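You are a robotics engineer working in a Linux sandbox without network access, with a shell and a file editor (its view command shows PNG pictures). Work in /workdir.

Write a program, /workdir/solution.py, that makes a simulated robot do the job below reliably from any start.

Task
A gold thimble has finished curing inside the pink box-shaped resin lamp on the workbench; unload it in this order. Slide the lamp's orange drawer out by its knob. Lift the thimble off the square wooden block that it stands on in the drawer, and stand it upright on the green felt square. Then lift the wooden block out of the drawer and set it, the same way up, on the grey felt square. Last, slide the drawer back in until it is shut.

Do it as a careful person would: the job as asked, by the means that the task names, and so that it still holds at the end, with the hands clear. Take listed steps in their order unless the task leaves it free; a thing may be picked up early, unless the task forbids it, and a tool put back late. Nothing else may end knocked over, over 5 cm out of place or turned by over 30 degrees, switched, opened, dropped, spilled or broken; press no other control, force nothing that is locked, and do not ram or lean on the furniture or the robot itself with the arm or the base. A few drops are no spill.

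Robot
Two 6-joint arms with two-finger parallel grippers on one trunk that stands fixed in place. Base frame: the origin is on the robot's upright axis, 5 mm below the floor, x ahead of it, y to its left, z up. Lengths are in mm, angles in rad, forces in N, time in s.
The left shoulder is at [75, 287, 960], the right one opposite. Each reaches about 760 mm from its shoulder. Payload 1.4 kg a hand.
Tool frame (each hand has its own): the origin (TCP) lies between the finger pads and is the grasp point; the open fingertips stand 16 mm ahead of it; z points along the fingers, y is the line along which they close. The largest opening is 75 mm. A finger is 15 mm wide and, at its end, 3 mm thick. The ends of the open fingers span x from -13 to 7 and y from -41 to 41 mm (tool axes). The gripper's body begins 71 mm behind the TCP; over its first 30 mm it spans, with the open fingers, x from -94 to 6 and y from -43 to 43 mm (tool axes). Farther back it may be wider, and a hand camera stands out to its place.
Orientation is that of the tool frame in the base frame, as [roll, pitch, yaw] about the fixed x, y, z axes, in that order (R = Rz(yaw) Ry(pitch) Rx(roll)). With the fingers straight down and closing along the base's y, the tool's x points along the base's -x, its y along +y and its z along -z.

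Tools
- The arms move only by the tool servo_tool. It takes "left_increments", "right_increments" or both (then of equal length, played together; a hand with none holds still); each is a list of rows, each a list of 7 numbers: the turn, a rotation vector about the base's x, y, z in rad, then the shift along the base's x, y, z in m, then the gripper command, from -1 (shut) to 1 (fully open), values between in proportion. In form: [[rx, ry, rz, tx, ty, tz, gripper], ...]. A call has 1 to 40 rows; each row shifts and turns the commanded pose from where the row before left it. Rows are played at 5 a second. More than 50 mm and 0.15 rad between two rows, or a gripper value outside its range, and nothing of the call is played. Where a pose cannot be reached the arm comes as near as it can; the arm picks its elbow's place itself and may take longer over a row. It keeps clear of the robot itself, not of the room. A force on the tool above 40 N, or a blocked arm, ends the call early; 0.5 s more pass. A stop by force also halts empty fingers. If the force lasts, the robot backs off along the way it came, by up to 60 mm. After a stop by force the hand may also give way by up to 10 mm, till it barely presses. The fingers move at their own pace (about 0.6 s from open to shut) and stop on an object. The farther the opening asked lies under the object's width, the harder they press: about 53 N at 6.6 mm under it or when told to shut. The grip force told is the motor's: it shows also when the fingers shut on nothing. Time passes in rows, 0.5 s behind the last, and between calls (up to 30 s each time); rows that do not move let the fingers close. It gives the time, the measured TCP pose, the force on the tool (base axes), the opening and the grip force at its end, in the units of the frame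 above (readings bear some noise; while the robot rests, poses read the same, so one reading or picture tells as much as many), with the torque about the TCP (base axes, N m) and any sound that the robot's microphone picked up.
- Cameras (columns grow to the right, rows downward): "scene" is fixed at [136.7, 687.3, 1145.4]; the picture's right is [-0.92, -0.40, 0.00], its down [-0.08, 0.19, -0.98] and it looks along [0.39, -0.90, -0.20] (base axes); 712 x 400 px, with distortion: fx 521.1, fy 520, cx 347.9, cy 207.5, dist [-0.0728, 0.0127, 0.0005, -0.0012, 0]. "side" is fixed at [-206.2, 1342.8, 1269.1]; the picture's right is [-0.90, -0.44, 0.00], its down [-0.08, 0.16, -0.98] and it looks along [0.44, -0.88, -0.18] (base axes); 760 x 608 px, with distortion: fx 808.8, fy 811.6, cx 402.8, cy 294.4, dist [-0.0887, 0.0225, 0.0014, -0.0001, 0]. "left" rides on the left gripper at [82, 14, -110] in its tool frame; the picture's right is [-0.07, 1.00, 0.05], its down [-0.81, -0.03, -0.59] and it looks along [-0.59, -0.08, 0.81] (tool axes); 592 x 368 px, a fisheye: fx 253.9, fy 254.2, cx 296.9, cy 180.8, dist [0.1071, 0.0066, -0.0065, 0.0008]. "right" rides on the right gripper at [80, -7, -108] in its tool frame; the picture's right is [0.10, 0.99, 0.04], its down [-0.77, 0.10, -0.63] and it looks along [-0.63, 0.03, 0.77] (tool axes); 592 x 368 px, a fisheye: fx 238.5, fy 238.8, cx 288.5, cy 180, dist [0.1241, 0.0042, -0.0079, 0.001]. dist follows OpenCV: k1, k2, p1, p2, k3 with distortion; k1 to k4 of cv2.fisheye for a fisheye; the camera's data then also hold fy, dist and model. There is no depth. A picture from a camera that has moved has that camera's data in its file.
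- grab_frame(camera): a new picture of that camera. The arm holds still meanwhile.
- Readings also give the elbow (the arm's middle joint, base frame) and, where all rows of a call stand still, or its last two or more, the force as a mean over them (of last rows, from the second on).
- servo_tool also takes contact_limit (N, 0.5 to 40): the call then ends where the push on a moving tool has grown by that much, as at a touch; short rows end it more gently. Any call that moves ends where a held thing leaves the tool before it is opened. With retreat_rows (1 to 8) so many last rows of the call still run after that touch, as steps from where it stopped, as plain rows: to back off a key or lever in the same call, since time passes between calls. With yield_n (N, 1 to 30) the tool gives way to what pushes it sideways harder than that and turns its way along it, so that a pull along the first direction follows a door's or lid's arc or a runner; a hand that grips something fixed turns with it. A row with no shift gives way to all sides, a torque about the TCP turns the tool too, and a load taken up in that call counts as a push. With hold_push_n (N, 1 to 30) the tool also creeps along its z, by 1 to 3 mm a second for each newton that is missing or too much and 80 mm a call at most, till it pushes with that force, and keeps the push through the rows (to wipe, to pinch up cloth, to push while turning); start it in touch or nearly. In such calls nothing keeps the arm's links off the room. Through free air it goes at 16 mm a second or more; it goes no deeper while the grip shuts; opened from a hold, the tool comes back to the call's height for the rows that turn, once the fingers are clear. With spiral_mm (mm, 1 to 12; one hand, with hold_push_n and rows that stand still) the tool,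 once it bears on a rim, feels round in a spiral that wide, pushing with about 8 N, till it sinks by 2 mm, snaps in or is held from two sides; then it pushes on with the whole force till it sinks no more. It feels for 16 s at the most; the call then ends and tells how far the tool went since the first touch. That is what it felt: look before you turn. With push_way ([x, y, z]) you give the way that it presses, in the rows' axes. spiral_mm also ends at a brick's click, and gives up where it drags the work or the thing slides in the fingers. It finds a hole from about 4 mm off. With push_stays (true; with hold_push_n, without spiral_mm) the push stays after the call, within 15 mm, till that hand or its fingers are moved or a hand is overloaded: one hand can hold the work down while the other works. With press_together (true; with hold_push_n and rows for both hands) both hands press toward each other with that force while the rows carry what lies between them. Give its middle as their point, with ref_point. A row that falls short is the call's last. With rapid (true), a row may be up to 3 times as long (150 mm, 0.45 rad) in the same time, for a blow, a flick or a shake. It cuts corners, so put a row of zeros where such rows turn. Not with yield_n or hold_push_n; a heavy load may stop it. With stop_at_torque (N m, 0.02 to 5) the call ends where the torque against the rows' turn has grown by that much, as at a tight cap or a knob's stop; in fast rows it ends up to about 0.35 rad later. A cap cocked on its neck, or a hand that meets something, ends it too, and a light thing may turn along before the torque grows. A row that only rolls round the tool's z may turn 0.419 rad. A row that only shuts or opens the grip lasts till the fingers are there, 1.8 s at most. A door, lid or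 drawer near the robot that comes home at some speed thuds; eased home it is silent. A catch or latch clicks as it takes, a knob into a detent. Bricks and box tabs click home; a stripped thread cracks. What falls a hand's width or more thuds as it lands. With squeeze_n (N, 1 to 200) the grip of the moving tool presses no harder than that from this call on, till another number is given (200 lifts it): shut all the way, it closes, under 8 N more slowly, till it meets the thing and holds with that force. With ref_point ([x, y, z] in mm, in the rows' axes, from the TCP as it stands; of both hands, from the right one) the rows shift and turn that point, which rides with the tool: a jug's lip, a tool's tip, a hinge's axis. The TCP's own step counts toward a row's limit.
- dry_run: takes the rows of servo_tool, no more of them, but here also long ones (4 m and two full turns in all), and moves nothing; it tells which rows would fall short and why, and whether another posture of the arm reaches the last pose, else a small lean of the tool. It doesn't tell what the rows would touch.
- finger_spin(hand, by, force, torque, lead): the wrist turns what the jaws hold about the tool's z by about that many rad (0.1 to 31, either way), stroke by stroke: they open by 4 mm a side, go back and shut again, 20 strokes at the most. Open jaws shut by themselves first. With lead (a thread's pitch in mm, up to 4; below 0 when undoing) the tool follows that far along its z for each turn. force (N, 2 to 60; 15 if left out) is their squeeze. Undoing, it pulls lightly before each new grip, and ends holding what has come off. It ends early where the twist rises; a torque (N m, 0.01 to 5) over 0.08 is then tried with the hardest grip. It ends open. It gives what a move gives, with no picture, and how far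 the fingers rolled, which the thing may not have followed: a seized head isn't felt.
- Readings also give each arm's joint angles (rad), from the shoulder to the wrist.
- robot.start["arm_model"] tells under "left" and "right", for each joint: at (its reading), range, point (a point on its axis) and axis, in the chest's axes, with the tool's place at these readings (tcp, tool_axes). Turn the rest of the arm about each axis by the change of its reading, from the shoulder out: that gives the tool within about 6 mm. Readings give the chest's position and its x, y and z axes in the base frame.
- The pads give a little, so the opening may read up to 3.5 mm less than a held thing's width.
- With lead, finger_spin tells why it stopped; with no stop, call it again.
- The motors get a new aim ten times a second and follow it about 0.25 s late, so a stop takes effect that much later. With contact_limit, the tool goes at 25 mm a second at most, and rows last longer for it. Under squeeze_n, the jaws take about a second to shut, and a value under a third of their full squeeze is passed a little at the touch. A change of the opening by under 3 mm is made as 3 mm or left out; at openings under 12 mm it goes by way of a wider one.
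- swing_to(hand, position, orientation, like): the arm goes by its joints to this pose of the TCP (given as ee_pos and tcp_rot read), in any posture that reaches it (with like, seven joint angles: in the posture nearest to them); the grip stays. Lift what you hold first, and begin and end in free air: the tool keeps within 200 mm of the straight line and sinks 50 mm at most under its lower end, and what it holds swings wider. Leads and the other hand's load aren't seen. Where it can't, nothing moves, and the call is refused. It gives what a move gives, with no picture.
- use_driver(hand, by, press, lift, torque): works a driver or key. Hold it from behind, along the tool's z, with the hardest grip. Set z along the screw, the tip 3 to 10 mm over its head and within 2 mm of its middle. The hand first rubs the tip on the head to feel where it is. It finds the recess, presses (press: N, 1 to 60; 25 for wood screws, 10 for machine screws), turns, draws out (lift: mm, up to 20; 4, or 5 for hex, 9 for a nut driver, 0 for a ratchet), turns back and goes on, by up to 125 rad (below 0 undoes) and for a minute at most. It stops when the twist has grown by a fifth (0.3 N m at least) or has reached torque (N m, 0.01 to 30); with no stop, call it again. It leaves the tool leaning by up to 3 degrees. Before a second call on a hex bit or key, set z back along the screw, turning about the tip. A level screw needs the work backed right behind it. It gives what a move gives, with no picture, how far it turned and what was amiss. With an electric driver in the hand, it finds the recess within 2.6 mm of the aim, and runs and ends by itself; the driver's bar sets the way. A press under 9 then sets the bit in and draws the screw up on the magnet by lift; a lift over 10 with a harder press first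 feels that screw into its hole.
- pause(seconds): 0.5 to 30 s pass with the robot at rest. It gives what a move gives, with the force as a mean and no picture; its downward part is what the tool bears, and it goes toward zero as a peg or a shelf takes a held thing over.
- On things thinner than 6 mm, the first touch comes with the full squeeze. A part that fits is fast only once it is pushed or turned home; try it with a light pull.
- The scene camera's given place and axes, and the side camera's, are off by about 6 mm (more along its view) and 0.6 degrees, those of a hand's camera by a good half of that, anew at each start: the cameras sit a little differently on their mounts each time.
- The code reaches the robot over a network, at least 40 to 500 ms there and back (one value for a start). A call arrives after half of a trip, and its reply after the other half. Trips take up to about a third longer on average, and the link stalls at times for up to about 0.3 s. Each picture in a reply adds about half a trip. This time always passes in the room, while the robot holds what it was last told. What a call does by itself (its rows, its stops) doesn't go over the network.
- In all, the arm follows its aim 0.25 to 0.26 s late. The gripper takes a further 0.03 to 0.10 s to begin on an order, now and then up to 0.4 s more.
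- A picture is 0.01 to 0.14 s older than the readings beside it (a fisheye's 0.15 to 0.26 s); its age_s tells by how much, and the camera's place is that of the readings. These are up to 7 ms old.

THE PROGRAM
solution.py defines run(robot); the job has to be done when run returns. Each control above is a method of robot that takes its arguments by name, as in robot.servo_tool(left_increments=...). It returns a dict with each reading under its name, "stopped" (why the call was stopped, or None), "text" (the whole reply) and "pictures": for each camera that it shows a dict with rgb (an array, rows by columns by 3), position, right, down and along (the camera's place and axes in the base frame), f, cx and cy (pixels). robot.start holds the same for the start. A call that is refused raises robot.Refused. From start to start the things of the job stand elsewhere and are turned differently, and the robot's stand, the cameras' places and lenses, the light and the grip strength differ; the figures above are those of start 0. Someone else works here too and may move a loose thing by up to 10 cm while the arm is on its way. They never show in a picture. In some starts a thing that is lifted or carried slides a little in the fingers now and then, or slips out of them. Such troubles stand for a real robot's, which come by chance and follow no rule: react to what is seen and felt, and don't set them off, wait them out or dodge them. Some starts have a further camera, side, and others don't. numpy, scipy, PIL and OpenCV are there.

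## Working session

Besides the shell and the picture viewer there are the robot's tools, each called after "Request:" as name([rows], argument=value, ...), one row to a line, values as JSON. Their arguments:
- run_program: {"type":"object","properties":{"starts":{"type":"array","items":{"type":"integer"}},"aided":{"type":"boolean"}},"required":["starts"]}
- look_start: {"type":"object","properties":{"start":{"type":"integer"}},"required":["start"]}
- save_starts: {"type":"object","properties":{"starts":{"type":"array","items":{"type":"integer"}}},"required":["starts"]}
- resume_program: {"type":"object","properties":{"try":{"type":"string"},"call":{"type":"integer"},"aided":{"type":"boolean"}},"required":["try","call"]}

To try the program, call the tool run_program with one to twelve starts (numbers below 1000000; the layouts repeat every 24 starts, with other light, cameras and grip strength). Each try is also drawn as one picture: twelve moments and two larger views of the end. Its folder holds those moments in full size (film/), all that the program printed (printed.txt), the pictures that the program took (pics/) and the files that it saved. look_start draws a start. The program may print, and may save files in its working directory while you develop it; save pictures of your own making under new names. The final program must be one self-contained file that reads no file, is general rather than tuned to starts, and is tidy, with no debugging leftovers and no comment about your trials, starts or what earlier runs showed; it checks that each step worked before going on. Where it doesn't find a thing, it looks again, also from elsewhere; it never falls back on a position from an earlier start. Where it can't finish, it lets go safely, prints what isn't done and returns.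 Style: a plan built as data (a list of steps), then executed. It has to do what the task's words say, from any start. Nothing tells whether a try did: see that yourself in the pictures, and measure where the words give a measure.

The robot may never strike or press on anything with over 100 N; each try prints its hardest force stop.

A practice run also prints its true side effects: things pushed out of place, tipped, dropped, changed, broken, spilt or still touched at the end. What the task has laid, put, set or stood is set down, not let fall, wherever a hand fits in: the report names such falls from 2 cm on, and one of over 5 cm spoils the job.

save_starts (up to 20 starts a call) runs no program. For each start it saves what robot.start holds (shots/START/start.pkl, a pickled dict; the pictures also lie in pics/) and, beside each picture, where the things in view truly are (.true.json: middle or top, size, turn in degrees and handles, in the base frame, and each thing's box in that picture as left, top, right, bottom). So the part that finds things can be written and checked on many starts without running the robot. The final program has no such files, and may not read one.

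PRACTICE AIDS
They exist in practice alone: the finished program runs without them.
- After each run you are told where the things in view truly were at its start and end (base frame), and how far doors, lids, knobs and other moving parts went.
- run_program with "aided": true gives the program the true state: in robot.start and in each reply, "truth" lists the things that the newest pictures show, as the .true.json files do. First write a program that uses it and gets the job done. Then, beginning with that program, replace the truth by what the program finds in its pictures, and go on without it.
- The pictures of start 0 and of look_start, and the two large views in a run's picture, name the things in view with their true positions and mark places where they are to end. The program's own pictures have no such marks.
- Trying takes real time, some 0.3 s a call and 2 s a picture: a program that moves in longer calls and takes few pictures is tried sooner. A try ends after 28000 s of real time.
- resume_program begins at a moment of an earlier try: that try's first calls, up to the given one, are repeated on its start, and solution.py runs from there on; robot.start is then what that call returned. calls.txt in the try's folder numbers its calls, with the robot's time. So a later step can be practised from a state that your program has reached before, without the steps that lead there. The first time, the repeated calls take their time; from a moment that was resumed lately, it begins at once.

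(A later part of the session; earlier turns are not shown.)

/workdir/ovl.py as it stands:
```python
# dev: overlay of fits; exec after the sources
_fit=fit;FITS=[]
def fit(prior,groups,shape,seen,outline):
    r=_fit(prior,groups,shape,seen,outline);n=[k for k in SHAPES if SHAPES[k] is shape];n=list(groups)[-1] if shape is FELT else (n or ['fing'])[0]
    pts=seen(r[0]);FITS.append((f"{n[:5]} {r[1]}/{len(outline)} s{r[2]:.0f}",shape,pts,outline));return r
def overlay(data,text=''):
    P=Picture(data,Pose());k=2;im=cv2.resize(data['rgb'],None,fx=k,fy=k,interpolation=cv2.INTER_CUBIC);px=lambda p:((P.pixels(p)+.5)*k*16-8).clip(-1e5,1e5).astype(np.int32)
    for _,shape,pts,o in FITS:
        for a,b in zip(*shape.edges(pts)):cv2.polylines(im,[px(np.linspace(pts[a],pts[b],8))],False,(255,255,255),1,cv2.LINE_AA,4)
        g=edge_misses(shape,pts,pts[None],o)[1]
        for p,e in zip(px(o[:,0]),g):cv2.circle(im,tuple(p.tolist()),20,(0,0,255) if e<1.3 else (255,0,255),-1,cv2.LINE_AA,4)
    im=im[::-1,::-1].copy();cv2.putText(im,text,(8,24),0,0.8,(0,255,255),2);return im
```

```bash
cd /workdir && cat src/10_base.py && cat src/50_plan.py
```

```text
"""Unload the resin lamp: drawer out, thimble onto the green felt, block onto the grey felt, drawer shut.

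The hands' cameras guide every move: one Kalman filter lays models of the things on their outlines in the pictures,
and so learns both where the things are and how far each hand is off its readings. The lamp stands loose, so the left
hand steadies it while the right one works the drawer. The steps are listed in PLAN, at the end of this file.
"""

from functools import cached_property
from itertools import combinations, product

import cv2
import numpy as np
from scipy.ndimage import gaussian_filter1d, map_coordinates
from scipy.spatial.transform import Rotation

X, Y, Z = np.eye(3)
DEG = np.pi / 180


class Failed(Exception):
    """A step did not come about."""


# ---------------------------------------------------------------- geometry

def turn(vector):
    """Rotation matrix of a rotation vector."""
    return cv2.Rodrigues(np.asarray(vector, float))[0]


def turn_between(start, end):
    """Rotation vector, in base axes, that leads from one orientation to another."""
    return Rotation.from_matrix(end @ start.T).as_rotvec()


def unit(vectors):
    return vectors / (np.linalg.norm(vectors, axis=-1, keepdims=True) + 1e-12)


def heading(vector):
    return np.arctan2(vector[1], vector[0]) / DEG


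def hand_axes(pitch, yaw):
    """Tool axes with the fingers raised by pitch from straight down, pointing along yaw (degrees)."""
    return turn(Z * yaw * DEG) @ turn(-Y * pitch * DEG) @ np.diag([-1.0, 1.0, -1.0])


class Pose:
    """A frame; `@` chains it with another frame or applies it to points."""

    def __init__(self, position=(0, 0, 0), axes=np.eye(3)):
        self.position, self.axes = np.asarray(position, float), axes

    def __matmul__(self, other):
        if isinstance(other, Pose):
            return Pose(self @ other.position, self.axes @ other.axes)
        return np.asarray(other) @ self.axes.T + self.position

    def inverse(self):
        return Pose(-self.position @ self.axes, self.axes.T)

    def moved(self, shift):
        return Pose(self.position + shift, self.axes)

    def toward(self, other, share):
        return Pose(self.position + share * (other.position - self.position),
                    turn(share * turn_between(self.axes, other.axes)) @ self.axes)


def lying(pose):
    return pose.axes[2, 2] < 0.7


def path(poses, stride):
    """Poses on the straight lines through these, at most `stride` mm (or stride / 300 rad) apart."""
    steps = poses[:1]
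    for start, end in zip(poses, poses[1:]):
        length = max(np.linalg.norm(end.position - start.position),
                     300 * np.linalg.norm(turn_between(start.axes, end.axes)))
        steps += [start.toward(end, share) for share in np.linspace(0, 1, int(length / stride) + 2)[1:]]
    return steps


def corners(low, high):
    return np.array([[x, y, z] for x in (low[0], high[0]) for y in (low[1], high[1])
                     for z in (low[2], high[2])], float)


def lathe(profile, count=20):
    """Points of a body that is round about z, from (radius, height) pairs."""
    angles = np.arange(count) * 2 * np.pi / count
    return np.vstack([np.c_[r * np.cos(angles), r * np.sin(angles), np.full(count, h)] for r, h in profile])


def silhouette(points):
    """Indices of the points, given in a camera's axes, that go round a convex body's outline."""
    ahead = unit(unit(points).sum(0))
    side = unit(np.cross(ahead, Y))
    flat = points @ np.c_[side, np.cross(ahead, side)] / np.maximum(points @ ahead, 1)[:, None]
    return cv2.convexHull((flat * 1000).astype(np.float32), clockwise=True, returnPoints=False)[:, 0]


# ---------------------------------------------------------------- choosing hand poses

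FELTS = {"thimble": "green felt", "block": "grey felt"}
# For each thing: the opening to come with, the grip in N, and the widths at which the fingers may stop on it.
GRIPS = {
    "thimble": dict(opening=40, squeeze=20, widths=(7, 25)),
    "block": dict(opening=WIDE_OPEN, squeeze=30, widths=(43, 56)),
    "knob": dict(opening=40, squeeze=35, widths=(16, 25)),
}
HALF_OUT, JUST_OUT, FULLY_OUT = 50, 88, 100
ALOFT = 82    # height over the bench at which a carried thing clears the drawer's front
# Boxes to keep out of, each with the frame that it is given in, and the points that have to keep out of them.
KNOB_ROOM = (KNOB - (6, 32, 14), KNOB + (20, 32, 10))
LEFT_OF_LAMP, RIGHT_OF_LAMP = ([-45, 170, 0], [200, 400, 150]), ([-10, -400, 0], [200, -125, 70])
SOLIDS = [("lamp", HOUSING), ("lamp", LEFT_OF_LAMP), ("lamp", RIGHT_OF_LAMP), ("bench", BENCH),
          ("drawer", FRONT_PLATE), ("drawer", KNOB_ROOM), ("drawer", TRAY),
          ("thimble", ([-9, -9, 0], [9, 9, 23])), ("block", BLOCK)]
HULLS = {"thimble": lathe([(10, 2), (9, 10), (7, 20)], 12),
         "block": np.mgrid[-25:26:10, -25:26:10, 2:25:22].reshape(3, -1).T}
FINGER_BACK = [(-7, 2.6, 15.5), (-40, 11, -22), (-94, 24, -55)]    # its outer edge, from the tip to the root
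FINGER_SKIN = np.vstack([np.mgrid[x:6:7j, 0:y:3j, z:z:1j].reshape(3, -1).T
                         for ends in zip(FINGER_BACK, FINGER_BACK[1:]) for x, y, z in np.linspace(*ends, 7)])
GRIPPER_BODY = np.mgrid[-94:7:20, -43:44:43, -101:-70:30].reshape(3, -1).T
CAMERA_RADIUS = 20
CLUTTER_HEIGHT = 9
EASY_REACH = 600
TOO_COSTLY = 400


def tightness(room):
    return 2 * (6 - room).clip(0) ** 2


class Solids:
    """Boxes to keep clear of: the known things, the fingers' room at the knob, and the bench beside the lamp."""

    def __init__(self, scene):
        self.boxes = [(name, scene.pose(name).inverse(), low, high) for name, (low, high) in SOLIDS]
        self.bench = scene.belief["bench"][0]

    def room(self, points, shifts, apart):
        """For each shift of a set of points, its distance to the nearest solid except those named."""
        nearest = np.full(len(shifts), np.inf)
        for name, inverse, low, high in self.boxes:
            if name not in apart:
                local = inverse @ (shifts[:, None] + points)
                outside = np.maximum(low - local, local - high)
                distances = np.linalg.norm(outside.clip(0), axis=2) + outside.max(2).clip(max=0)
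                nearest = np.minimum(nearest, distances.min(1))
        return nearest

    def crowding(self, arm, pose, opening, apart, shifts=np.zeros((1, 3))):
        """For each shift of a hand, the cost of its fingers, body and camera coming near to other things."""
        finger, camera = FINGER_SKIN + Y * opening / 2, pose @ [arm.camera_place]
        rooms = [self.room(pose @ np.vstack([finger, finger * (1, -1, 1)]), shifts, apart + ["bench"]),
                 self.room(pose @ GRIPPER_BODY, shifts, apart) - 7,
                 self.room(camera, shifts, apart) - CAMERA_RADIUS,
                 (camera + shifts)[:, 2] - self.bench - CLUTTER_HEIGHT - CAMERA_RADIUS]
        return sum(map(tightness, rooms))


def cheapest(options, weigh):
    """The outcome of the best of (cost, ...) options; `weigh` gives an option's further cost and its outcome."""
    least, best = TOO_COSTLY, None
    for cost, *option in sorted(options, key=lambda entry: entry[0]):
        if cost < least:
            further, outcome = weigh(*option)
            if cost + further < least:
                least, best = cost + further, outcome
    if best is None:
        raise Failed("no hand can get there")
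    return best


def strain(scene, arm, *poses):
    """The cost of poses that an arm reaches only at a stretch, or not at all."""
    spare = min(scene.joints_for(arm, pose)[1] for pose in poses)
    return np.interp(spare, (LEAST_TRAVEL, AMPLE_TRAVEL), (TOO_COSTLY, 0))


def bearing(arm, position):
    return heading(position - arm.shoulder)


def fingertips_at(position, axes):
    return Pose(position - axes @ FINGERTIP, axes)


def stand_off(pose, back, up):
    """A hand's pose drawn back and up, without moving along the line on which the fingers close."""
    ahead = unit(np.cross(pose.axes[:, 1], Z))
    return pose.moved(np.cross(ahead, pose.axes[:, 1]) * up - ahead * back)


def plan_opening(scene, names):
    """How far the drawer may stay out without being in the way of these things on their felts."""
    opening = FULLY_OUT
    for name, (low, high) in product(names, (FRONT_PLATE, KNOB_ROOM)):
        ahead, aside, _ = scene.relative(FELTS[name], "lamp").position
        radius = HULLS[name][:, 0].max() - 2
        if abs(aside) < high[1] + radius:
            opening = min(opening, low[0] - ahead - radius)
    return max(opening, JUST_OUT)


def plan_rest(scene, arm):
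    """Where, in the lamp's frame, the steadying hand rests: on the front left of the top, far from the start key."""
    lamp, spot = scene.pose("lamp"), np.array([55, 40, HOUSING[1][2]])
    yaw = min(-28, bearing(arm, lamp @ spot) - heading(lamp.axes[:, 0]))

    def weigh(rest):
        return strain(scene, arm, lamp @ rest, lamp @ rest.moved(Z * 20)), rest

    return cheapest([(pitch, fingertips_at(spot, hand_axes(pitch, yaw))) for pitch in range(42, 88, 3)], weigh)


def knob_holds():
    """Ways to take the knob, rolled away from the steadying hand, as (cost, hand pose in the drawer's frame)."""
    for pitch, roll, yaw in product(range(37, 78, 3), (28, 36, 46), range(-16, 25, 8)):
        axes = turn(Z * yaw * DEG) @ turn(X * roll * DEG) @ hand_axes(pitch, 0)
        yield abs(pitch - 49) + abs(roll - 36) / 3 + abs(yaw), Pose(KNOB - 6 * axes[:, 2], axes)


def plan_knob_grasp(scene, arm, opening, present):
    """The grasp with which to slide the drawer to an opening; the present one, if there is one and it will do."""
    lamp, solids = scene.pose("lamp"), Solids(scene)
    stroke = -np.outer(np.linspace(min(scene.slide, opening) - 3, max(scene.slide, opening), 8), lamp.axes[:, 0])
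    apart = ["drawer"] + [name for name in scene.carrier if scene.carrier[name] == "drawer"]

    def weigh(grasp):
        crowded = solids.crowding(arm, lamp @ grasp, GRIPS["knob"]["opening"], apart, stroke).max()
        return crowded + strain(scene, arm, lamp @ grasp.moved(X * 10)), grasp

    return cheapest([*knob_holds(), *[(-15, present)] * bool(present)], weigh)


def holds(name, thing, straight):
    """Ways to take a thing, as (cost, hand pose), for an arm that comes from this direction."""
    if name == "block":
        facing = heading(thing.axes[:, 0])
        for quarter, skew, short, pitch in product(range(4), (0, 6, 12), (0, 5, 10), range(18, 64, 3)):
            swing = (facing + 90 * quarter - straight + 180) % 360 - 180
            yaw = straight + swing - skew * np.sign(swing)
            tips = thing.position + turn(Z * yaw * DEG) @ (4 - short, 0, 12)
            if abs(swing) < 70:
                yield abs(pitch - 36) + skew + short / 2 + abs(swing) / 10, fingertips_at(tips, hand_axes(pitch, yaw))
    elif not lying(thing):
        for swing, pitch in product(range(-45, 46, 15), range(18, 64, 3)):
            tips = thing.position + turn(Z * (straight + swing) * DEG) @ ((pitch - 43) / 4, 0, 4.5)
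            yield abs(pitch - 36) + abs(swing) / 5, fingertips_at(tips, hand_axes(pitch, straight + swing))
    else:
        for sense, roll, pitch in product((1, -1), (0, -16, 16), range(-36, 57, 4)):
            axes = turn(thing.axes[:, 2] * roll * DEG) @ hand_axes(pitch, heading(sense * thing.axes[:, 2]))
            depth = (7 - 6.5 * abs(np.sin(pitch * DEG))) / np.cos(pitch * DEG)
            too_flat = abs(pitch + sense * LYING_TILT - 8) - 42
            cost = too_flat if too_flat < 30 else 60 + abs(pitch - 30) / 4
            yield cost + abs(roll), Pose(thing @ (Z * 12) + axes[:, 2] * (depth - FINGERTIP[2]), axes)


def plan_grasp(scene, name):
    """The arm and its grasp, in the thing's frame, with which a thing can be taken to its felt."""
    thing, target, solids = scene.pose(name), scene.pose(FELTS[name]).position, Solids(scene)
    apart = [name] + ["block"] * bool(thing.position[2] > scene.pose("block").position[2] + 20)

    def weigh(arm, grasp):
        crowded = solids.crowding(arm, grasp, GRIPS[name]["opening"], apart)[0]
        return crowded + strain(scene, arm, grasp, grasp.moved(Z * 40)), (arm, thing.inverse() @ grasp)

    def remoteness(arm):
        distance = np.linalg.norm(target - arm.shoulder)
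        above = fingertips_at(target + Z * 30, hand_axes(52, bearing(arm, target)))
        return distance / 20 + max(0, distance - EASY_REACH) + strain(scene, arm, above)

    arms = {arm: remoteness(arm) for arm in scene.arms.values()}
    return cheapest([(cost + arms[arm], arm, grasp) for arm in arms
                     for cost, grasp in holds(name, thing, bearing(arm, thing.position))], weigh)


def plan_set_down(scene, arm, name, opening, may_swing):
    """The hand's pose that stands the held thing as near to its felt's middle as the drawer allows.

    A thimble that was taken lying and cannot be turned upright is laid down so that the next grasp can do it.
    """
    top, solids = scene.pose(FELTS[name]) @ (Z * PATCH[1][2]), Solids(scene)
    grasp = scene.relative(arm.name, name)
    straight = bearing(arm, top) - heading(np.cross(grasp.axes[:, 1], Z))
    shifts = lathe([(radius, 0) for radius in range(0, 31, 3)], 16)[15:]

    def weigh(swing, lean):
        axes = turn(Z * (straight + swing) * DEG) @ turn(grasp.axes[:, 1] * lean * DEG)
        stand = Pose(top + Z * 9 * abs(np.sin(lean * DEG)) - 10 * axes[:, 2] * (X + Y), axes)
        strained = strain(scene, arm, stand @ grasp, stand.moved(Z * 30) @ grasp)
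        if strained == TOO_COSTLY:
            return strained, None
        costs = (np.linalg.norm(shifts, axis=1) + solids.crowding(arm, stand @ grasp, opening, [name], shifts)
                 + tightness(solids.room(stand @ HULLS[name], shifts, [name, "bench"])))
        still_to_do = (100 + 40 * axes[:, 2] @ unit(top - arm.shoulder)) * (abs(lean) == LYING_TILT)
        return strained + costs.min() + still_to_do, stand.moved(shifts[costs.argmin()]) @ grasp

    leans = [*range(-30, 31, 5), LYING_TILT, -LYING_TILT] if name == "thimble" else [0, 5, 10]
    present = (heading(np.cross(scene.pose(arm.name).axes[:, 1], Z)) - bearing(arm, top) + 180) % 360 - 180
    return cheapest([(abs(swing) / 10 + (swing / 30) ** 2 + abs(lean), swing, lean)
                     for swing, lean in product(range(-135, 136, 15) if may_swing else [present], leans)], weigh)


def plan_route(scene, arm, name, goal):
    """Hand poses that take the held thing up to a goal no higher than need be: round the drawer's front, or over it.

    Where there is little room at the goal, they end above it.
    """
    start, solids, lamp = scene.pose(arm.name), Solids(scene), scene.pose("lamp")
    held = scene.relative(name, arm.name)

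    def height(pose):
        return (pose @ held @ SHAPES[name].points)[:, 2].min() - solids.bench

    def aloft(pose):
        return pose.moved(Z * (ALOFT - height(pose)))

    def clear(pose):
        return (solids.room(pose @ held @ HULLS[name], np.zeros((1, 3)), [name])[0] > 11
                and solids.crowding(arm, pose, arm.read("grip_width"), [name])[0] < 10)

    routes = [[goal]]
    if height(start) < FRONT_PLATE[1][2]:
        outward, backward = lamp.axes[:, 1] * np.sign((lamp.inverse() @ goal.position)[1]), -lamp.axes[:, 0]
        routes += [[start.moved(outward * aside + backward * back) for back in backs] + [goal.moved(off)]
                   for off, aside, backs in product((outward * 8, (outward + backward) * 10),
                                                    (118, 130, 110), ((8,), (8, 70), (8, 130)))]
    routes += [[aloft(start), aloft(start.toward(goal, share)), goal] for share in (0.6, 0.8)]
    return next((route for route in routes if all(map(clear, path([start, *route], 12)[1:]))),
                [aloft(start), aloft(goal)])
```

```bash
cd /workdir && cut -c1-150 runs/044_start7221/calls.txt | sed -n 60,170p; ls runs/044_start7221/pics | grep png | tr '\n' ' '; cat replay.py | head -60
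```

```text
60 80.3 s servo_tool
61 84.0 s servo_tool
62 85.6 s servo_tool
63 85.8 s grab_frame
64 91.4 s servo_tool
65 91.6 s grab_frame
66 93.7 s servo_tool
67 93.8 s grab_frame
68 96.4 s servo_tool
69 96.6 s grab_frame
70 99.1 s servo_tool
71 101.1 s servo_tool
72 101.3 s grab_frame
73 104.1 s servo_tool
74 104.3 s grab_frame
75 107.5 s servo_tool
76 111.1 s servo_tool
77 112.2 s servo_tool
78 112.5 s grab_frame
79 114.2 s servo_tool
80 114.4 s grab_frame
81 116.3 s servo_tool
82 116.6 s grab_frame
83 118.3 s servo_tool
84 121.0 s servo_tool
85 122.6 s servo_tool
86 122.9 s grab_frame
87 130.4 s servo_tool
88 130.6 s grab_frame
89 133.3 s servo_tool
90 133.5 s grab_frame
91 135.8 s servo_tool
92 136.0 s grab_frame
93 138.3 s servo_tool
94 140.2 s servo_tool
95 140.5 s grab_frame
96 144.3 s servo_tool
97 144.7 s grab_frame
98 150.3 s servo_tool
99 150.6 s grab_frame
100 152.5 s servo_tool
101 152.7 s grab_frame
102 154.2 s servo_tool
103 154.4 s grab_frame
104 155.9 s servo_tool
105 157.3 s servo_tool
106 159.9 s servo_tool
107 160.1 s grab_frame
108 164.2 s servo_tool
109 164.4 s grab_frame
110 166.2 s servo_tool
111 166.4 s grab_frame
112 168.3 s servo_tool
113 168.6 s grab_frame
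114 170.3 s servo_tool
115 172.6 s servo_tool
116 174.3 s servo_tool
117 174.6 s grab_frame
118 175.2 s grab_frame
119 177.1 s servo_tool
120 177.3 s grab_frame
121 177.9 s grab_frame
122 180.1 s servo_tool
123 181.7 s servo_tool
124 183.1 s servo_tool
125 183.3 s grab_frame
126 185.0 s servo_tool
127 185.3 s grab_frame
128 187.2 s servo_tool
129 187.5 s grab_frame
130 189.2 s servo_tool
131 190.1 s servo_tool
132 192.4 s servo_tool
133 194.1 s servo_tool
134 194.3 s grab_frame
135 194.8 s grab_frame
136 196.5 s servo_tool
137 196.7 s grab_frame
138 197.3 s grab_frame
139 198.7 s servo_tool
140 198.9 s grab_frame
141 199.4 s grab_frame
142 202.7 s servo_tool
143 202.9 s grab_frame
144 203.4 s grab_frame
145 205.9 s servo_tool
146 206.2 s grab_frame
147 206.7 s grab_frame
148 208.9 s servo_tool
149 210.4 s servo_tool
150 214.0 s servo_tool
151 216.8 s servo_tool
152 218.3 s servo_tool
153 218.6 s grab_frame
154 222.5 s servo_tool
155 222.8 s grab_frame
156 224.9 s servo_tool
157 225.1 s grab_frame
158 227.6 s servo_tool
159 230.7 s servo_tool
160 230.9 s grab_frame
161 234.1 s servo_tool
162 237.2 s servo_tool
163 237.4 s grab_frame
164 240.7 s servo_tool
000_left.png 000_right.png 000_scene.png 000_side.png 002_left.png 005_right.png 007_left.png 010_left.png 012_left.png 017_left.png 019_right.png 022_right.png 024_right.png 029_right.png 030_left.png 032_right.png 034_left.png 036_right.png 037_left.png 040_right.png 041_left.png 043_right.png 044_left.png 047_right.png 048_left.png 050_right.png 051_left.png 059_left.png 062_left.png 067_right.png 069_right.png 072_right.png 077_right.png 080_right.png 082_right.png 084_right.png 088_right.png 091_right.png 096_right.png 098_right.png 100_right.png 105_right.png 108_right.png 110_right.png 112_right.png 116_right.png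 118_right.png 121_left.png 123_left.png 125_left.png 130_left.png 132_right.png 134_right.png 137_right.png 141_right.png 142_left.png 144_right.png 146_left.png 150_right.png 152_right.png 155_right.png 160_right.png 161_left.png 163_right.png 164_left.png 167_right.png 168_left.png 170_right.png 171_left.png 173_right.png 174_left.png 181_left.png 184_left.png 186_right.png 189_left.png 193_left.png # replay.py RUN [stop_call] : run current sources on a logged run's replies (exec 'hook' afterwards via -i)
import sys,glob,pickle
for f in sorted(glob.glob('src/*.py'))+['ovl.py','dev.py']:exec(compile(open(f).read(),f,'exec'))
REPLAY=1
class Done(BaseException):pass
class Rep:
    class Refused(Exception):pass
    def __init__(s,run,stop=10**9):s.C,_,s.start=pickle.load(open(f'runs/{run}/log.pkl','rb'));s.i=0;s.stop=stop
    def nxt(s,k):
        if s.i>=min(s.stop,len(s.C)) or s.C[s.i][0]!=k:raise Done()
        s.i+=1;return s.C[s.i-1][2]
    def servo_tool(s,**k):return s.nxt('servo')
    def grab_frame(s,**k):return s.nxt('grab')
_init=Job.__init__
def init(s,r):
    global J;J=s;_init(s,r)
Job.__init__=init
def replay(name,stop=10**9,quiet=True):
    import io,contextlib
    CALLS.clear();LOOKS.clear();TR.clear();buf=io.StringIO()
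    with contextlib.redirect_stdout(buf if quiet else sys.stdout):
        try:run(Rep(name,stop))
        except Done:pass
    return J,buf.getvalue()
```

```bash
cd /workdir && cat src/15_shapes.py src/40_scene.py
```

```text
# ---------------------------------------------------------------- shapes (mm)

class Shape:
    """Convex parts whose outlines bound a colour region; the last `holes` of them lie outside it."""

    def __init__(self, *parts, holes=0):
        self.points = np.vstack(parts)
        self.parts = np.split(np.arange(len(self.points)), np.cumsum([len(part) for part in parts])[:-1])
        self.senses = [1] * (len(parts) - holes) + [-1] * holes

    def edges(self, seen):
        """Start and end indices of the outline's edges, for the points as a camera sees them."""
        loops = [part[silhouette(seen[part])][::sense] for part, sense in zip(self.parts, self.senses)]
        return np.concatenate(loops), np.concatenate([np.roll(loop, -1) for loop in loops])


# The lamp's frame lies on the bench under the shut drawer's knob, x into the lamp, y to the left.
# The drawer's frame slides with the knob. Every other thing's frame is the middle of its foot.
KNOB = np.array([1.4, 0, 34.3])
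NEST = np.array([76, 0, 13.0])
NEST_RIM_WIDTH = 65
FRONT_PLATE = ([21.5, -71.2, 8.2], [23.7, 71.2, 58.4])
HOUSING = ([25, -91, 0], [187, 91, 90])
BLOCK = ([-25, -25, 0], [25, 25, 24])
TRAY = ([22, -72, 7], [160, 72, 13])
PATCH = ([-39, -39, 0], [39, 39, 6])
BENCH = ([250, -500, -50], [850, 500, 0])
LYING_TILT = 99    # degrees from upright, of the tapered thimble on its side
FINGERTIP = np.array([6.0, 0, 16])
FINGER_OUTLINE = np.array([[-34.1, 0, -21.6], [-6.7, 0, 14.8], [4.9, 0, 16], [5.8, 2.6, 16],
                           [6.3, 7.3, -12.2], [6.3, 14.3, -29]])
BLOCK_EDGES = np.array([np.linspace(a, b, 11)[1::2] for a, b in combinations(corners(*BLOCK), 2)
                        if (a != b).sum() == 1])
BLOCK_INSIDE = np.mgrid[-20:21:20, -20:21:20, 4:21:16].reshape(3, -1).T
ARC = np.c_[np.cos(np.arange(-75, 76, 25) * DEG), np.sin(np.arange(-75, 76, 25) * DEG)]
FELT = Shape(corners([-39, -39, 0], [39, 39, 4]), corners([-39, -39, 3.9], [39, 39, 4]))
SHAPES = {
    "drawer": Shape(corners(*FRONT_PLATE), lathe(ARC * (11.1, 6.2))[:, [2, 0, 1]] + KNOB,
                    lathe([(6.5, 18), (6.5, 20)])[:, [2, 0, 1]] + KNOB, holes=2),
    "lamp": Shape(corners([26.4, 22.5, 67.9], [26.5, 57.8, 82.9])),
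    "green felt": FELT,
    "grey felt": FELT,
    "thimble": Shape(lathe([(9.3, 0), (9.5, 1.5), (6.9, 18.5), (4.5, 20.8), (1.5, 22.4)])),
    "block": Shape(corners(*BLOCK)),
}


def fingers(opening):
    sides = [(FINGER_OUTLINE + Y * opening / 2) * (1, side, 1) for side in (1, -1)]
    return Shape(*[line[i:i + 2] for line in sides for i in range(len(line) - 1)])


# ---------------------------------------------------------------- where things are

PIXEL = 1 / 250    # rad
SUPPORTS = [("block", BLOCK), ("drawer", TRAY), ("green felt", PATCH), ("grey felt", PATCH), ("bench", BENCH)]
# Scores of a thing's outline: that call for a closer look, and that three views together have to reach.
GLIMPSED, FOUND = {"thimble": 0.375, "block": 0.225}, {"thimble": 0.5, "block": 0.33}
BLOCK_IN_PLACE = 0.3       # score at which the block counts as seen where it is expected
UPRIGHT_IN_DOUBT = 0.03    # score by which a thimble has to look more like lying than like standing
THIMBLE_POSTURES = [np.eye(3)] + [turn(Z * yaw * DEG) @ turn(Y * LYING_TILT * DEG) for yaw in range(0, 360, 20)]


class Belief:
    """A Gaussian over named groups of numbers (mm and degrees)."""

    def __init__(self, slots, mean, spread):
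        self.slots, self.mean, self.spread = slots, mean, spread

    @classmethod
    def of(cls, deviations):
        ends = np.cumsum([len(values) for values in deviations.values()])
        slots = dict(zip(deviations, np.split(np.arange(ends[-1]), ends[:-1])))
        return cls(slots, np.zeros(ends[-1]), np.diag(np.concatenate(list(deviations.values())) ** 2.0))

    def __getitem__(self, name):
        return self.mean[self.slots[name]]

    def deviations(self, name):
        return np.sqrt(np.diag(self.spread)[self.slots[name]])

    def at(self, mean):
        return Belief(self.slots, mean, self.spread)

    def reset(self, name, values, deviations):
        """This belief with one group set anew."""
        slot, mean, spread = self.slots[name], self.mean.copy(), self.spread.copy()
        spread[slot] = spread[:, slot] = 0
        mean[slot], spread[slot, slot] = values, np.square(deviations)
        return Belief(self.slots, mean, spread)

    def loosened(self, name, deviations):
        """This belief with one group less certain."""
        slot, spread = self.slots[name], self.spread.copy()
        spread[slot, slot] += np.square(deviations)
        return Belief(self.slots, self.mean, spread)


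def edge_misses(shape, points, slopes, outline):
    """Pair outline points with a shape's edges: their offsets and distances in pixels, and the offsets' slopes."""
    first, second = shape.edges(points)
    rays, outward = outline[:, 0], outline[:, 1]
    normals = np.cross(points[first], points[second])
    lengths = np.linalg.norm(normals, axis=1) + 1e-9
    normals /= lengths[:, None]
    offsets = rays @ normals.T
    beyond = np.maximum(rays @ np.cross(unit(points[first]), normals).T,
                        rays @ np.cross(normals, unit(points[second])).T).clip(0)
    gaps, skew = np.hypot(offsets, beyond) / PIXEL, 1 - outward @ normals.T
    edge = (gaps + 60 * (skew - 0.15).clip(0)).argmin(1)
    pairs = np.arange(len(rays)), edge
    rows = (np.einsum("spc,pc->ps", slopes[:, first[edge]], np.cross(points[second[edge]], rays))
            + np.einsum("spc,pc->ps", slopes[:, second[edge]], np.cross(rays, points[first[edge]])))
    return offsets[pairs] / PIXEL, gaps[pairs], rows / lengths[edge, None] / PIXEL


def fit(prior, groups, shape, seen, outline):
    """Kalman update that lays a shape on an outline. `seen` gives its points in the camera's axes for a belief.

    Returns the new belief, how many outline points agree with it, and how surprising it is.
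    """
    free = np.concatenate([prior.slots[name] for name in groups])
    firmness = np.linalg.inv(prior.spread[np.ix_(free, free)])
    carry = prior.spread[:, free] @ firmness
    change = np.zeros(len(free))
    for tolerances in ((30, 20), (12, 8, 5), (4, 3, 2), (1.5, 1.5, 1.5)):
        base, mean = change, prior.mean + carry @ change
        points = seen(prior.at(mean))
        slopes = np.array([(seen(prior.at(mean + 0.01 * nudge)) - points) / 0.01 for nudge in np.eye(len(mean))[free]])
        for tolerance in tolerances:
            offsets, gaps, rows = edge_misses(shape, points + np.tensordot(change - base, slopes, 1), slopes, outline)
            weights = 1 / (1 + (gaps / tolerance) ** 2) ** 2 / (tolerance * max(1.5, len(outline) / 50))
            total = firmness + rows.T @ (rows * weights[:, None])
            change = change - np.linalg.solve(total, firmness @ change + rows.T @ (weights * offsets))
    spread = prior.spread + carry @ (np.linalg.inv(total) - prior.spread[np.ix_(free, free)]) @ carry.T
    belief = Belief(prior.slots, prior.mean + carry @ change, (spread + spread.T) / 2)
    return belief, int((gaps < 1.3).sum()), change @ firmness @ change


class Scene:
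    """Where the things are, and how far each hand and its camera are off their readings."""

    PLAY = [0.12, 0.12, 0.12, 0.25, 0.35, 0.35]
    ANYWHERE = [150, 150, 40]

    def __init__(self, robot, arms):
        self.robot, self.arms = robot, arms
        deviations = {"bench": [40], "lamp": self.ANYWHERE, "slide": [1], "green felt": self.ANYWHERE,
                      "grey felt": self.ANYWHERE, "block": [2, 2, 0.5, 0.1, 0.1, 2],
                      "thimble": [6, 6, 0.5, 0.1, 0.1, 0.1], "thimble size": [6, 6]}
        for name in arms:
            deviations.update({f"{name} joints": [1, 2.5, 2.5, 2.5, 2.5, 3.5], f"{name} sag": [1, 1, 1],
                               f"{name} play": self.PLAY, f"{name} mount": [3, 2.5, 3, 0.35, 0.35, 0.35]})
        self.belief = Belief.of(deviations)
        self.belief.mean[self.belief.slots["bench"]] = robot.start["chest position"][2] - 100
        self.carrier = {"thimble": "drawer", "block": "drawer"}
        self.seat = {"thimble": Pose(NEST + Z * BLOCK[1][2]), "block": Pose(NEST)}
        self.found, self.lost = set(), set()
        self.looked_from = {name: arm.joints() for name, arm in arms.items()}

    @property
    def slide(self):
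        return self.belief["slide"][0]

    def joint_error(self, arm, joints, belief):
        points = arm.chain.links(joints)[1]
        levers = np.linalg.norm((points[5] - points[1:4])[:, :2], axis=1) / 300
        sag = np.r_[0, belief[f"{arm.name} sag"] * levers, 0, 0]
        return (belief[f"{arm.name} joints"] + belief[f"{arm.name} play"] + sag) * DEG

    def joints_for(self, arm, goal):
        """What the joints have to read for the hand to be truly at a pose, and how much travel they have to spare."""
        true, reached = arm.chain.solve(goal)
        joints = true - self.joint_error(arm, true - self.joint_error(arm, true, self.belief), self.belief)
        spare = np.minimum(joints - arm.chain.limits[0], arm.chain.limits[1] - joints).min()
        return joints, min(spare, joints[2] - STRAIGHTEST_ELBOW) if reached else 0

    def pose(self, name, belief=None, joints=None):
        """The frame of a thing or a hand."""
        belief = belief or self.belief
        if name in self.arms:
            arm = self.arms[name]
            joints = arm.joints() if joints is None else joints
            return arm.chain.pose(joints + self.joint_error(arm, joints, belief))
        if name == "bench":
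            return Pose(Z * belief["bench"])
        if name == "drawer":
            return self.pose("lamp", belief) @ Pose(-X * belief["slide"])
        values = belief[name]
        if name in self.carrier:
            seat, carrier = self.seat[name], self.pose(self.carrier[name], belief, joints)
            return carrier @ Pose(seat.position + values[:3], turn(values[3:] * DEG) @ seat.axes)
        return Pose(np.r_[values[:2], belief["bench"]], turn(Z * values[2] * DEG))

    def relative(self, name, frame):
        return self.pose(frame).inverse() @ self.pose(name)

    def groups(self, name):
        """The groups of the belief that the frame of a thing or a hand hangs on."""
        if name in self.arms:
            return [f"{name} {part}" for part in ("joints", "sag", "play", "mount")]
        if name in self.carrier:
            return [name, "thimble size"] + self.groups(self.carrier[name])
        return ["bench", "lamp", "slide"] if name == "drawer" else ["bench", name]

    def put(self, name, carrier, pose, deviations):
        """From now on the thing rides, at this pose, with a hand or the drawer, or rests on the bench."""
        self.carrier[name], self.seat[name] = carrier, self.pose(carrier).inverse() @ pose
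        self.belief = self.belief.reset(name, 0, deviations)

    def loosen(self, name, deviations):
        self.belief = self.belief.loosened(name, deviations)

    def landing(self, name, origin, ray, height):
        """Where a ray meets the middle of a thing that rests on something, and what carries the thing there."""
        for support, (low, high) in SUPPORTS:
            frame = self.pose(support)
            spot = origin + ray * (frame.position[2] + high[2] + height - origin[2]) / min(ray[2], -1e-3)
            local = (frame.inverse() @ spot)[:2]
            if support != name and (local > low[:2]).all() and (local < high[:2]).all():
                break
        return spot, "drawer" if "drawer" in (support, self.carrier.get(support)) else "bench"

    def look(self, arm):
        """Take a picture with a hand's camera and learn from it."""
        view = View(self, arm, Picture(self.robot.grab_frame(camera=arm.name)["pictures"][arm.name], arm.pose()))
        self.belief = self.belief.reset(f"{arm.name} play", 0, self.PLAY)
        self.loosen(f"{arm.name} joints", 0.3 * np.sqrt(abs(view.joints - self.looked_from[arm.name])))
        self.looked_from[arm.name] = view.joints
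        for name in ("lamp", "green felt", "grey felt"):
            self.loosen(name, [0.7, 0.7, 0.2])
        for name, carrier in self.carrier.items():
            self.loosen(name, [1.5, 0.3, 1.5, 1, 3, 1] if carrier in self.arms else [0.5, 0.5, 0, 0, 0, 0.5])
        self.loosen("slide", 0.5)
        view.learn()
        self.found |= view.sighted
        return view


class View:
    """One picture's evidence about the scene."""

    def __init__(self, scene, arm, picture):
        self.scene, self.arm, self.picture, self.joints = scene, arm, picture, arm.joints()
        self.sighted = set()
        self.drawer = None    # its frame in the camera's axes, which ties this view to others

    def mount(self, belief):
        error, mount = belief[f"{self.arm.name} mount"], self.picture.mount
        return Pose(mount.position + error[:3], turn(error[3:] * DEG) @ mount.axes)

    def camera(self, belief):
        return self.scene.pose(self.arm.name, belief, self.joints) @ self.mount(belief)

    def seen(self, name, belief, points=None, pose=None):
        """Points of a thing in the camera's axes."""
        points = SHAPES[name].points if points is None else points
        if name == "thimble":
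            points = points * (1 + belief["thimble size"][[0, 0, 1]] / 100)
        return self.camera(belief).inverse() @ (pose or self.scene.pose(name, belief, self.joints)) @ points

    def around(self, name, margin):
        """Mask of the picture within a margin (mm) of where a thing should be."""
        points = SHAPES[name].points
        box = corners(points.min(0) - margin, points.max(0) + margin)
        return self.picture.covered(self.seen(name, self.scene.belief, box))

    def match(self, name, outline, prior=None, least=20, share=0.5):
        """Take an outline for this thing if it fits, and learn from it."""
        if len(outline) < least:
            return False
        groups = dict.fromkeys(self.scene.groups(self.arm.name) + self.scene.groups(name))
        belief, agreeing, surprise = fit(prior or self.scene.belief, groups, SHAPES[name],
                                         lambda belief: self.seen(name, belief), outline)
        good = agreeing >= max(least, share * len(outline)) and surprise < 45
        if good:
            self.scene.belief = belief
            self.sighted.add(name)
        return good

    def spot(self, outline, height):
        """Where an outline's middle is if it is at this height over the bench; None if that is out of the work area."""
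        camera = self.camera(self.scene.belief)
        ray = camera.axes @ outline[:, 0].sum(0)
        if ray[2] < 0:
            spot = camera.position + ray * (self.scene.belief["bench"][0] + height - camera.position[2]) / ray[2]
            if 250 < spot[0] < 850 and abs(spot[1]) < 480:
                return spot
        return None

    def locate(self, name, group, outlines, height, share):
        """Find a thing that stands on the bench: where it was, or else wherever it is now."""
        scene, outlines = self.scene, list(outlines)
        if name in scene.found and any(self.match(name, outline) for outline in outlines):
            return True
        for outline in outlines:
            spot = self.spot(outline, height)
            if spot is not None:
                start = scene.belief[group] + np.r_[(spot - scene.pose(name).position)[:2], 0]
                prior = scene.belief.reset(group, start, scene.ANYWHERE).loosened("slide", 10 * (name == "drawer"))
                if self.match(name, outline, prior, 26, share):
                    return True
        return False

    def learn_mount(self):
        """Correct the camera's place on the hand by the outline of the empty fingers."""
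        opening = self.arm.read("grip_width")
        if opening < 30 or self.arm.asked_opening < 30:
            return
        shape, scene = fingers(opening), self.scene
        points = self.mount(scene.belief).inverse() @ shape.points
        near = grown(np.any([self.picture.covered(half) for half in np.split(points, 2)], 0), 14)
        outline = self.picture.outline(self.picture.dark, ~near, holes=True)
        if len(outline) > 60:
            belief, agreeing, surprise = fit(scene.belief, [f"{self.arm.name} mount"], shape,
                                             lambda belief: self.mount(belief).inverse() @ shape.points, outline)
            if agreeing > 90 and surprise < 45:
                scene.belief = belief

    def thimble_guesses(self, near, radius):
        """For each posture, how well the thimble's outline shows round a gold patch near a place, and its pose."""
        scene, picture, camera = self.scene, self.picture, self.camera(self.scene.belief)

        def posed(pixel, axes):
            middle = scene.landing("thimble", camera.position, camera.axes @ picture.rays(pixel)[0], 9.5)[0]
            return Pose(middle - 9.5 * axes[:, 2], axes)

        def guess(pixel, axes):
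            score, shift = picture.best_rim(self.seen("thimble", scene.belief, pose=posed(pixel, axes)))
            pose = posed(pixel + shift, axes)
            return score + UPRIGHT_IN_DOUBT * (not lying(pose)), pose

        patches = [[(0, None)] * len(THIMBLE_POSTURES)]
        for region in regions(closed(picture.gold, 3), 40):
            pixel = np.argwhere(region).mean(0)[::-1].copy()
            upright = posed(pixel, np.eye(3))
            if np.linalg.norm(upright.position - near) < 3 * radius:
                cover = picture.covered(self.seen("thimble", scene.belief, pose=upright))
                if (cover & region).sum() > 0.25 * (cover | region).sum():
                    patches.append([guess(pixel, axes) for axes in THIMBLE_POSTURES])
        return max(patches, key=lambda guesses: max(score for score, _ in guesses))

    def block_scores(self, positions, axes):
        to_camera = self.drawer @ self.scene.pose("drawer").inverse()
        return self.picture.block_scores(to_camera @ positions, to_camera.axes @ axes)

    def block_guess(self, pose, deviations, count, others=()):
        """How well the block's edges show at best near a pose, in this view and any others, and its pose there."""
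        to_lamp, random = self.scene.pose("lamp").inverse(), np.random.default_rng(0)
        changes = random.normal(size=(count, 6)) * deviations
        for step in (4, 2.5, 1.5, 0.8, 0.4, 0):
            positions = pose.position + changes[:, :3]
            axes = Rotation.from_rotvec(changes[:, 3:] * DEG).as_matrix() @ pose.axes
            scores = np.mean([view.block_scores(positions, axes) for view in (self, *others)], 0)
            scores *= (to_lamp @ positions)[:, 0] < HOUSING[0][0]
            best = np.argsort(0.004 * ((changes / deviations) ** 2).sum(1) - scores)[:40]
            guess = scores[best[0]], Pose(positions[best[0]], axes[best[0]])
            changes = changes[best].repeat(20, 0) + random.normal(size=(800, 6)) * np.minimum(step, deviations / 2)
        return guess

    def guesses(self, name, near, radius, others=()):
        """(Score, pose) for each posture, upright first, that a thing may have within about this radius of a place."""
        if name == "thimble":
            return self.thimble_guesses(near, radius)
        foot = Pose(self.scene.landing(name, near, -Z, 1)[0])
        return [self.block_guess(foot, np.array([radius, radius, min(radius / 15, 4), 2, 2, 90]), 400 * radius, others)]

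    def shows_upright(self, name):
        """Whether a thing is seen where it should be, and looks upright."""
        scores = [score for score, _ in self.guesses(name, self.scene.pose(name).position, 8)]
        return name in self.sighted and np.argmax(scores) == 0

    def learn_block(self, hidden):
        deviations = np.hypot(self.scene.belief.deviations("block"), [2, 2, 1, 0.3, 0.3, 1])
        score, pose = self.block_guess(self.scene.pose("block"), deviations, 800)
        if score > BLOCK_IN_PLACE:
            region = self.picture.covered(self.seen("block", self.scene.belief, pose=pose))
            self.match("block", self.picture.outline(region, hidden), least=12)

    def learn(self):
        scene, picture = self.scene, self.picture
        self.learn_mount()
        self.locate("drawer", "lamp", picture.drawers(), KNOB[2], share=0.65)
        for name in ("green felt", "grey felt"):
            self.locate(name, name, picture.felts(name, self.around("block", 3)), PATCH[1][2], share=0.78)
        if "drawer" in self.sighted | scene.found:
            any(self.match("lamp", outline, least=12) for outline in picture.displays(self.around("lamp", 40)))
        hidden = picture.dark | grown(picture.orange, 3)
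        in_the_open = ["bench"] + ["drawer"] * bool(scene.slide > 60)
        if scene.carrier["thimble"] in in_the_open + [self.arm.name] and "thimble" not in scene.lost:
            near = self.around("thimble", 8)
            for region in regions(picture.gold & near, 40, 1):
                self.match("thimble", picture.outline(region, hidden | ~near, channels=[2]), least=12)
        self.drawer = self.camera(scene.belief).inverse() @ scene.pose("drawer")
        if scene.carrier["block"] in in_the_open and "block" not in scene.lost:
            self.learn_block(hidden | self.around("thimble", 2))


def likeliest(guesses):
    return max(guesses, key=lambda guess: guess[0])


def common_block(views, near):
    """The one guess at the block that suits all these views best; in a single view other boxes look like it."""
    places = [near] + [likeliest(view.guesses("block", near, 50))[1].position for view in views]
    return likeliest(views[0].guesses("block", place, 15, views[1:])[0] for place in places)
```

```bash
cd /workdir && python - <<'E'
from PIL import Image, ImageDraw
d='runs/044_start7221/pics/'
n=['108_right','110_right','112_right','116_right','118_right','121_left','132_right','134_right','137_right','141_right','189_left','193_left']
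W=Image.new('RGB',(592*3,368*4))
for i,k in enumerate(n):
    im=Image.open(d+k+'.png').convert('RGB');ImageDraw.Draw(im).text((4,4),k,fill='white');W.paste(im,(592*(i%3),368*(i//3)))
W.save('m.png')
E
ls runs/044_start7221; cat runs/044_start7221/pics/116_right.json | head -50
```

```text
calls.txt
film
film.png
pics
printed.txt
solution.py
{"position": [384.8, -27.9, 947.1], "right": [-0.0537, 0.9913, -0.1204], "down": [0.1834, 0.1283, 0.9746], "along": [0.9816, 0.0303, -0.1886], "f": 245.8, "cx": 299.3, "cy": 186.4, "fy": 246.1, "dist": [0.0823, -0.0105, -0.0064, 0.0005], "model": "fisheye", "age_s": 0.217}
```

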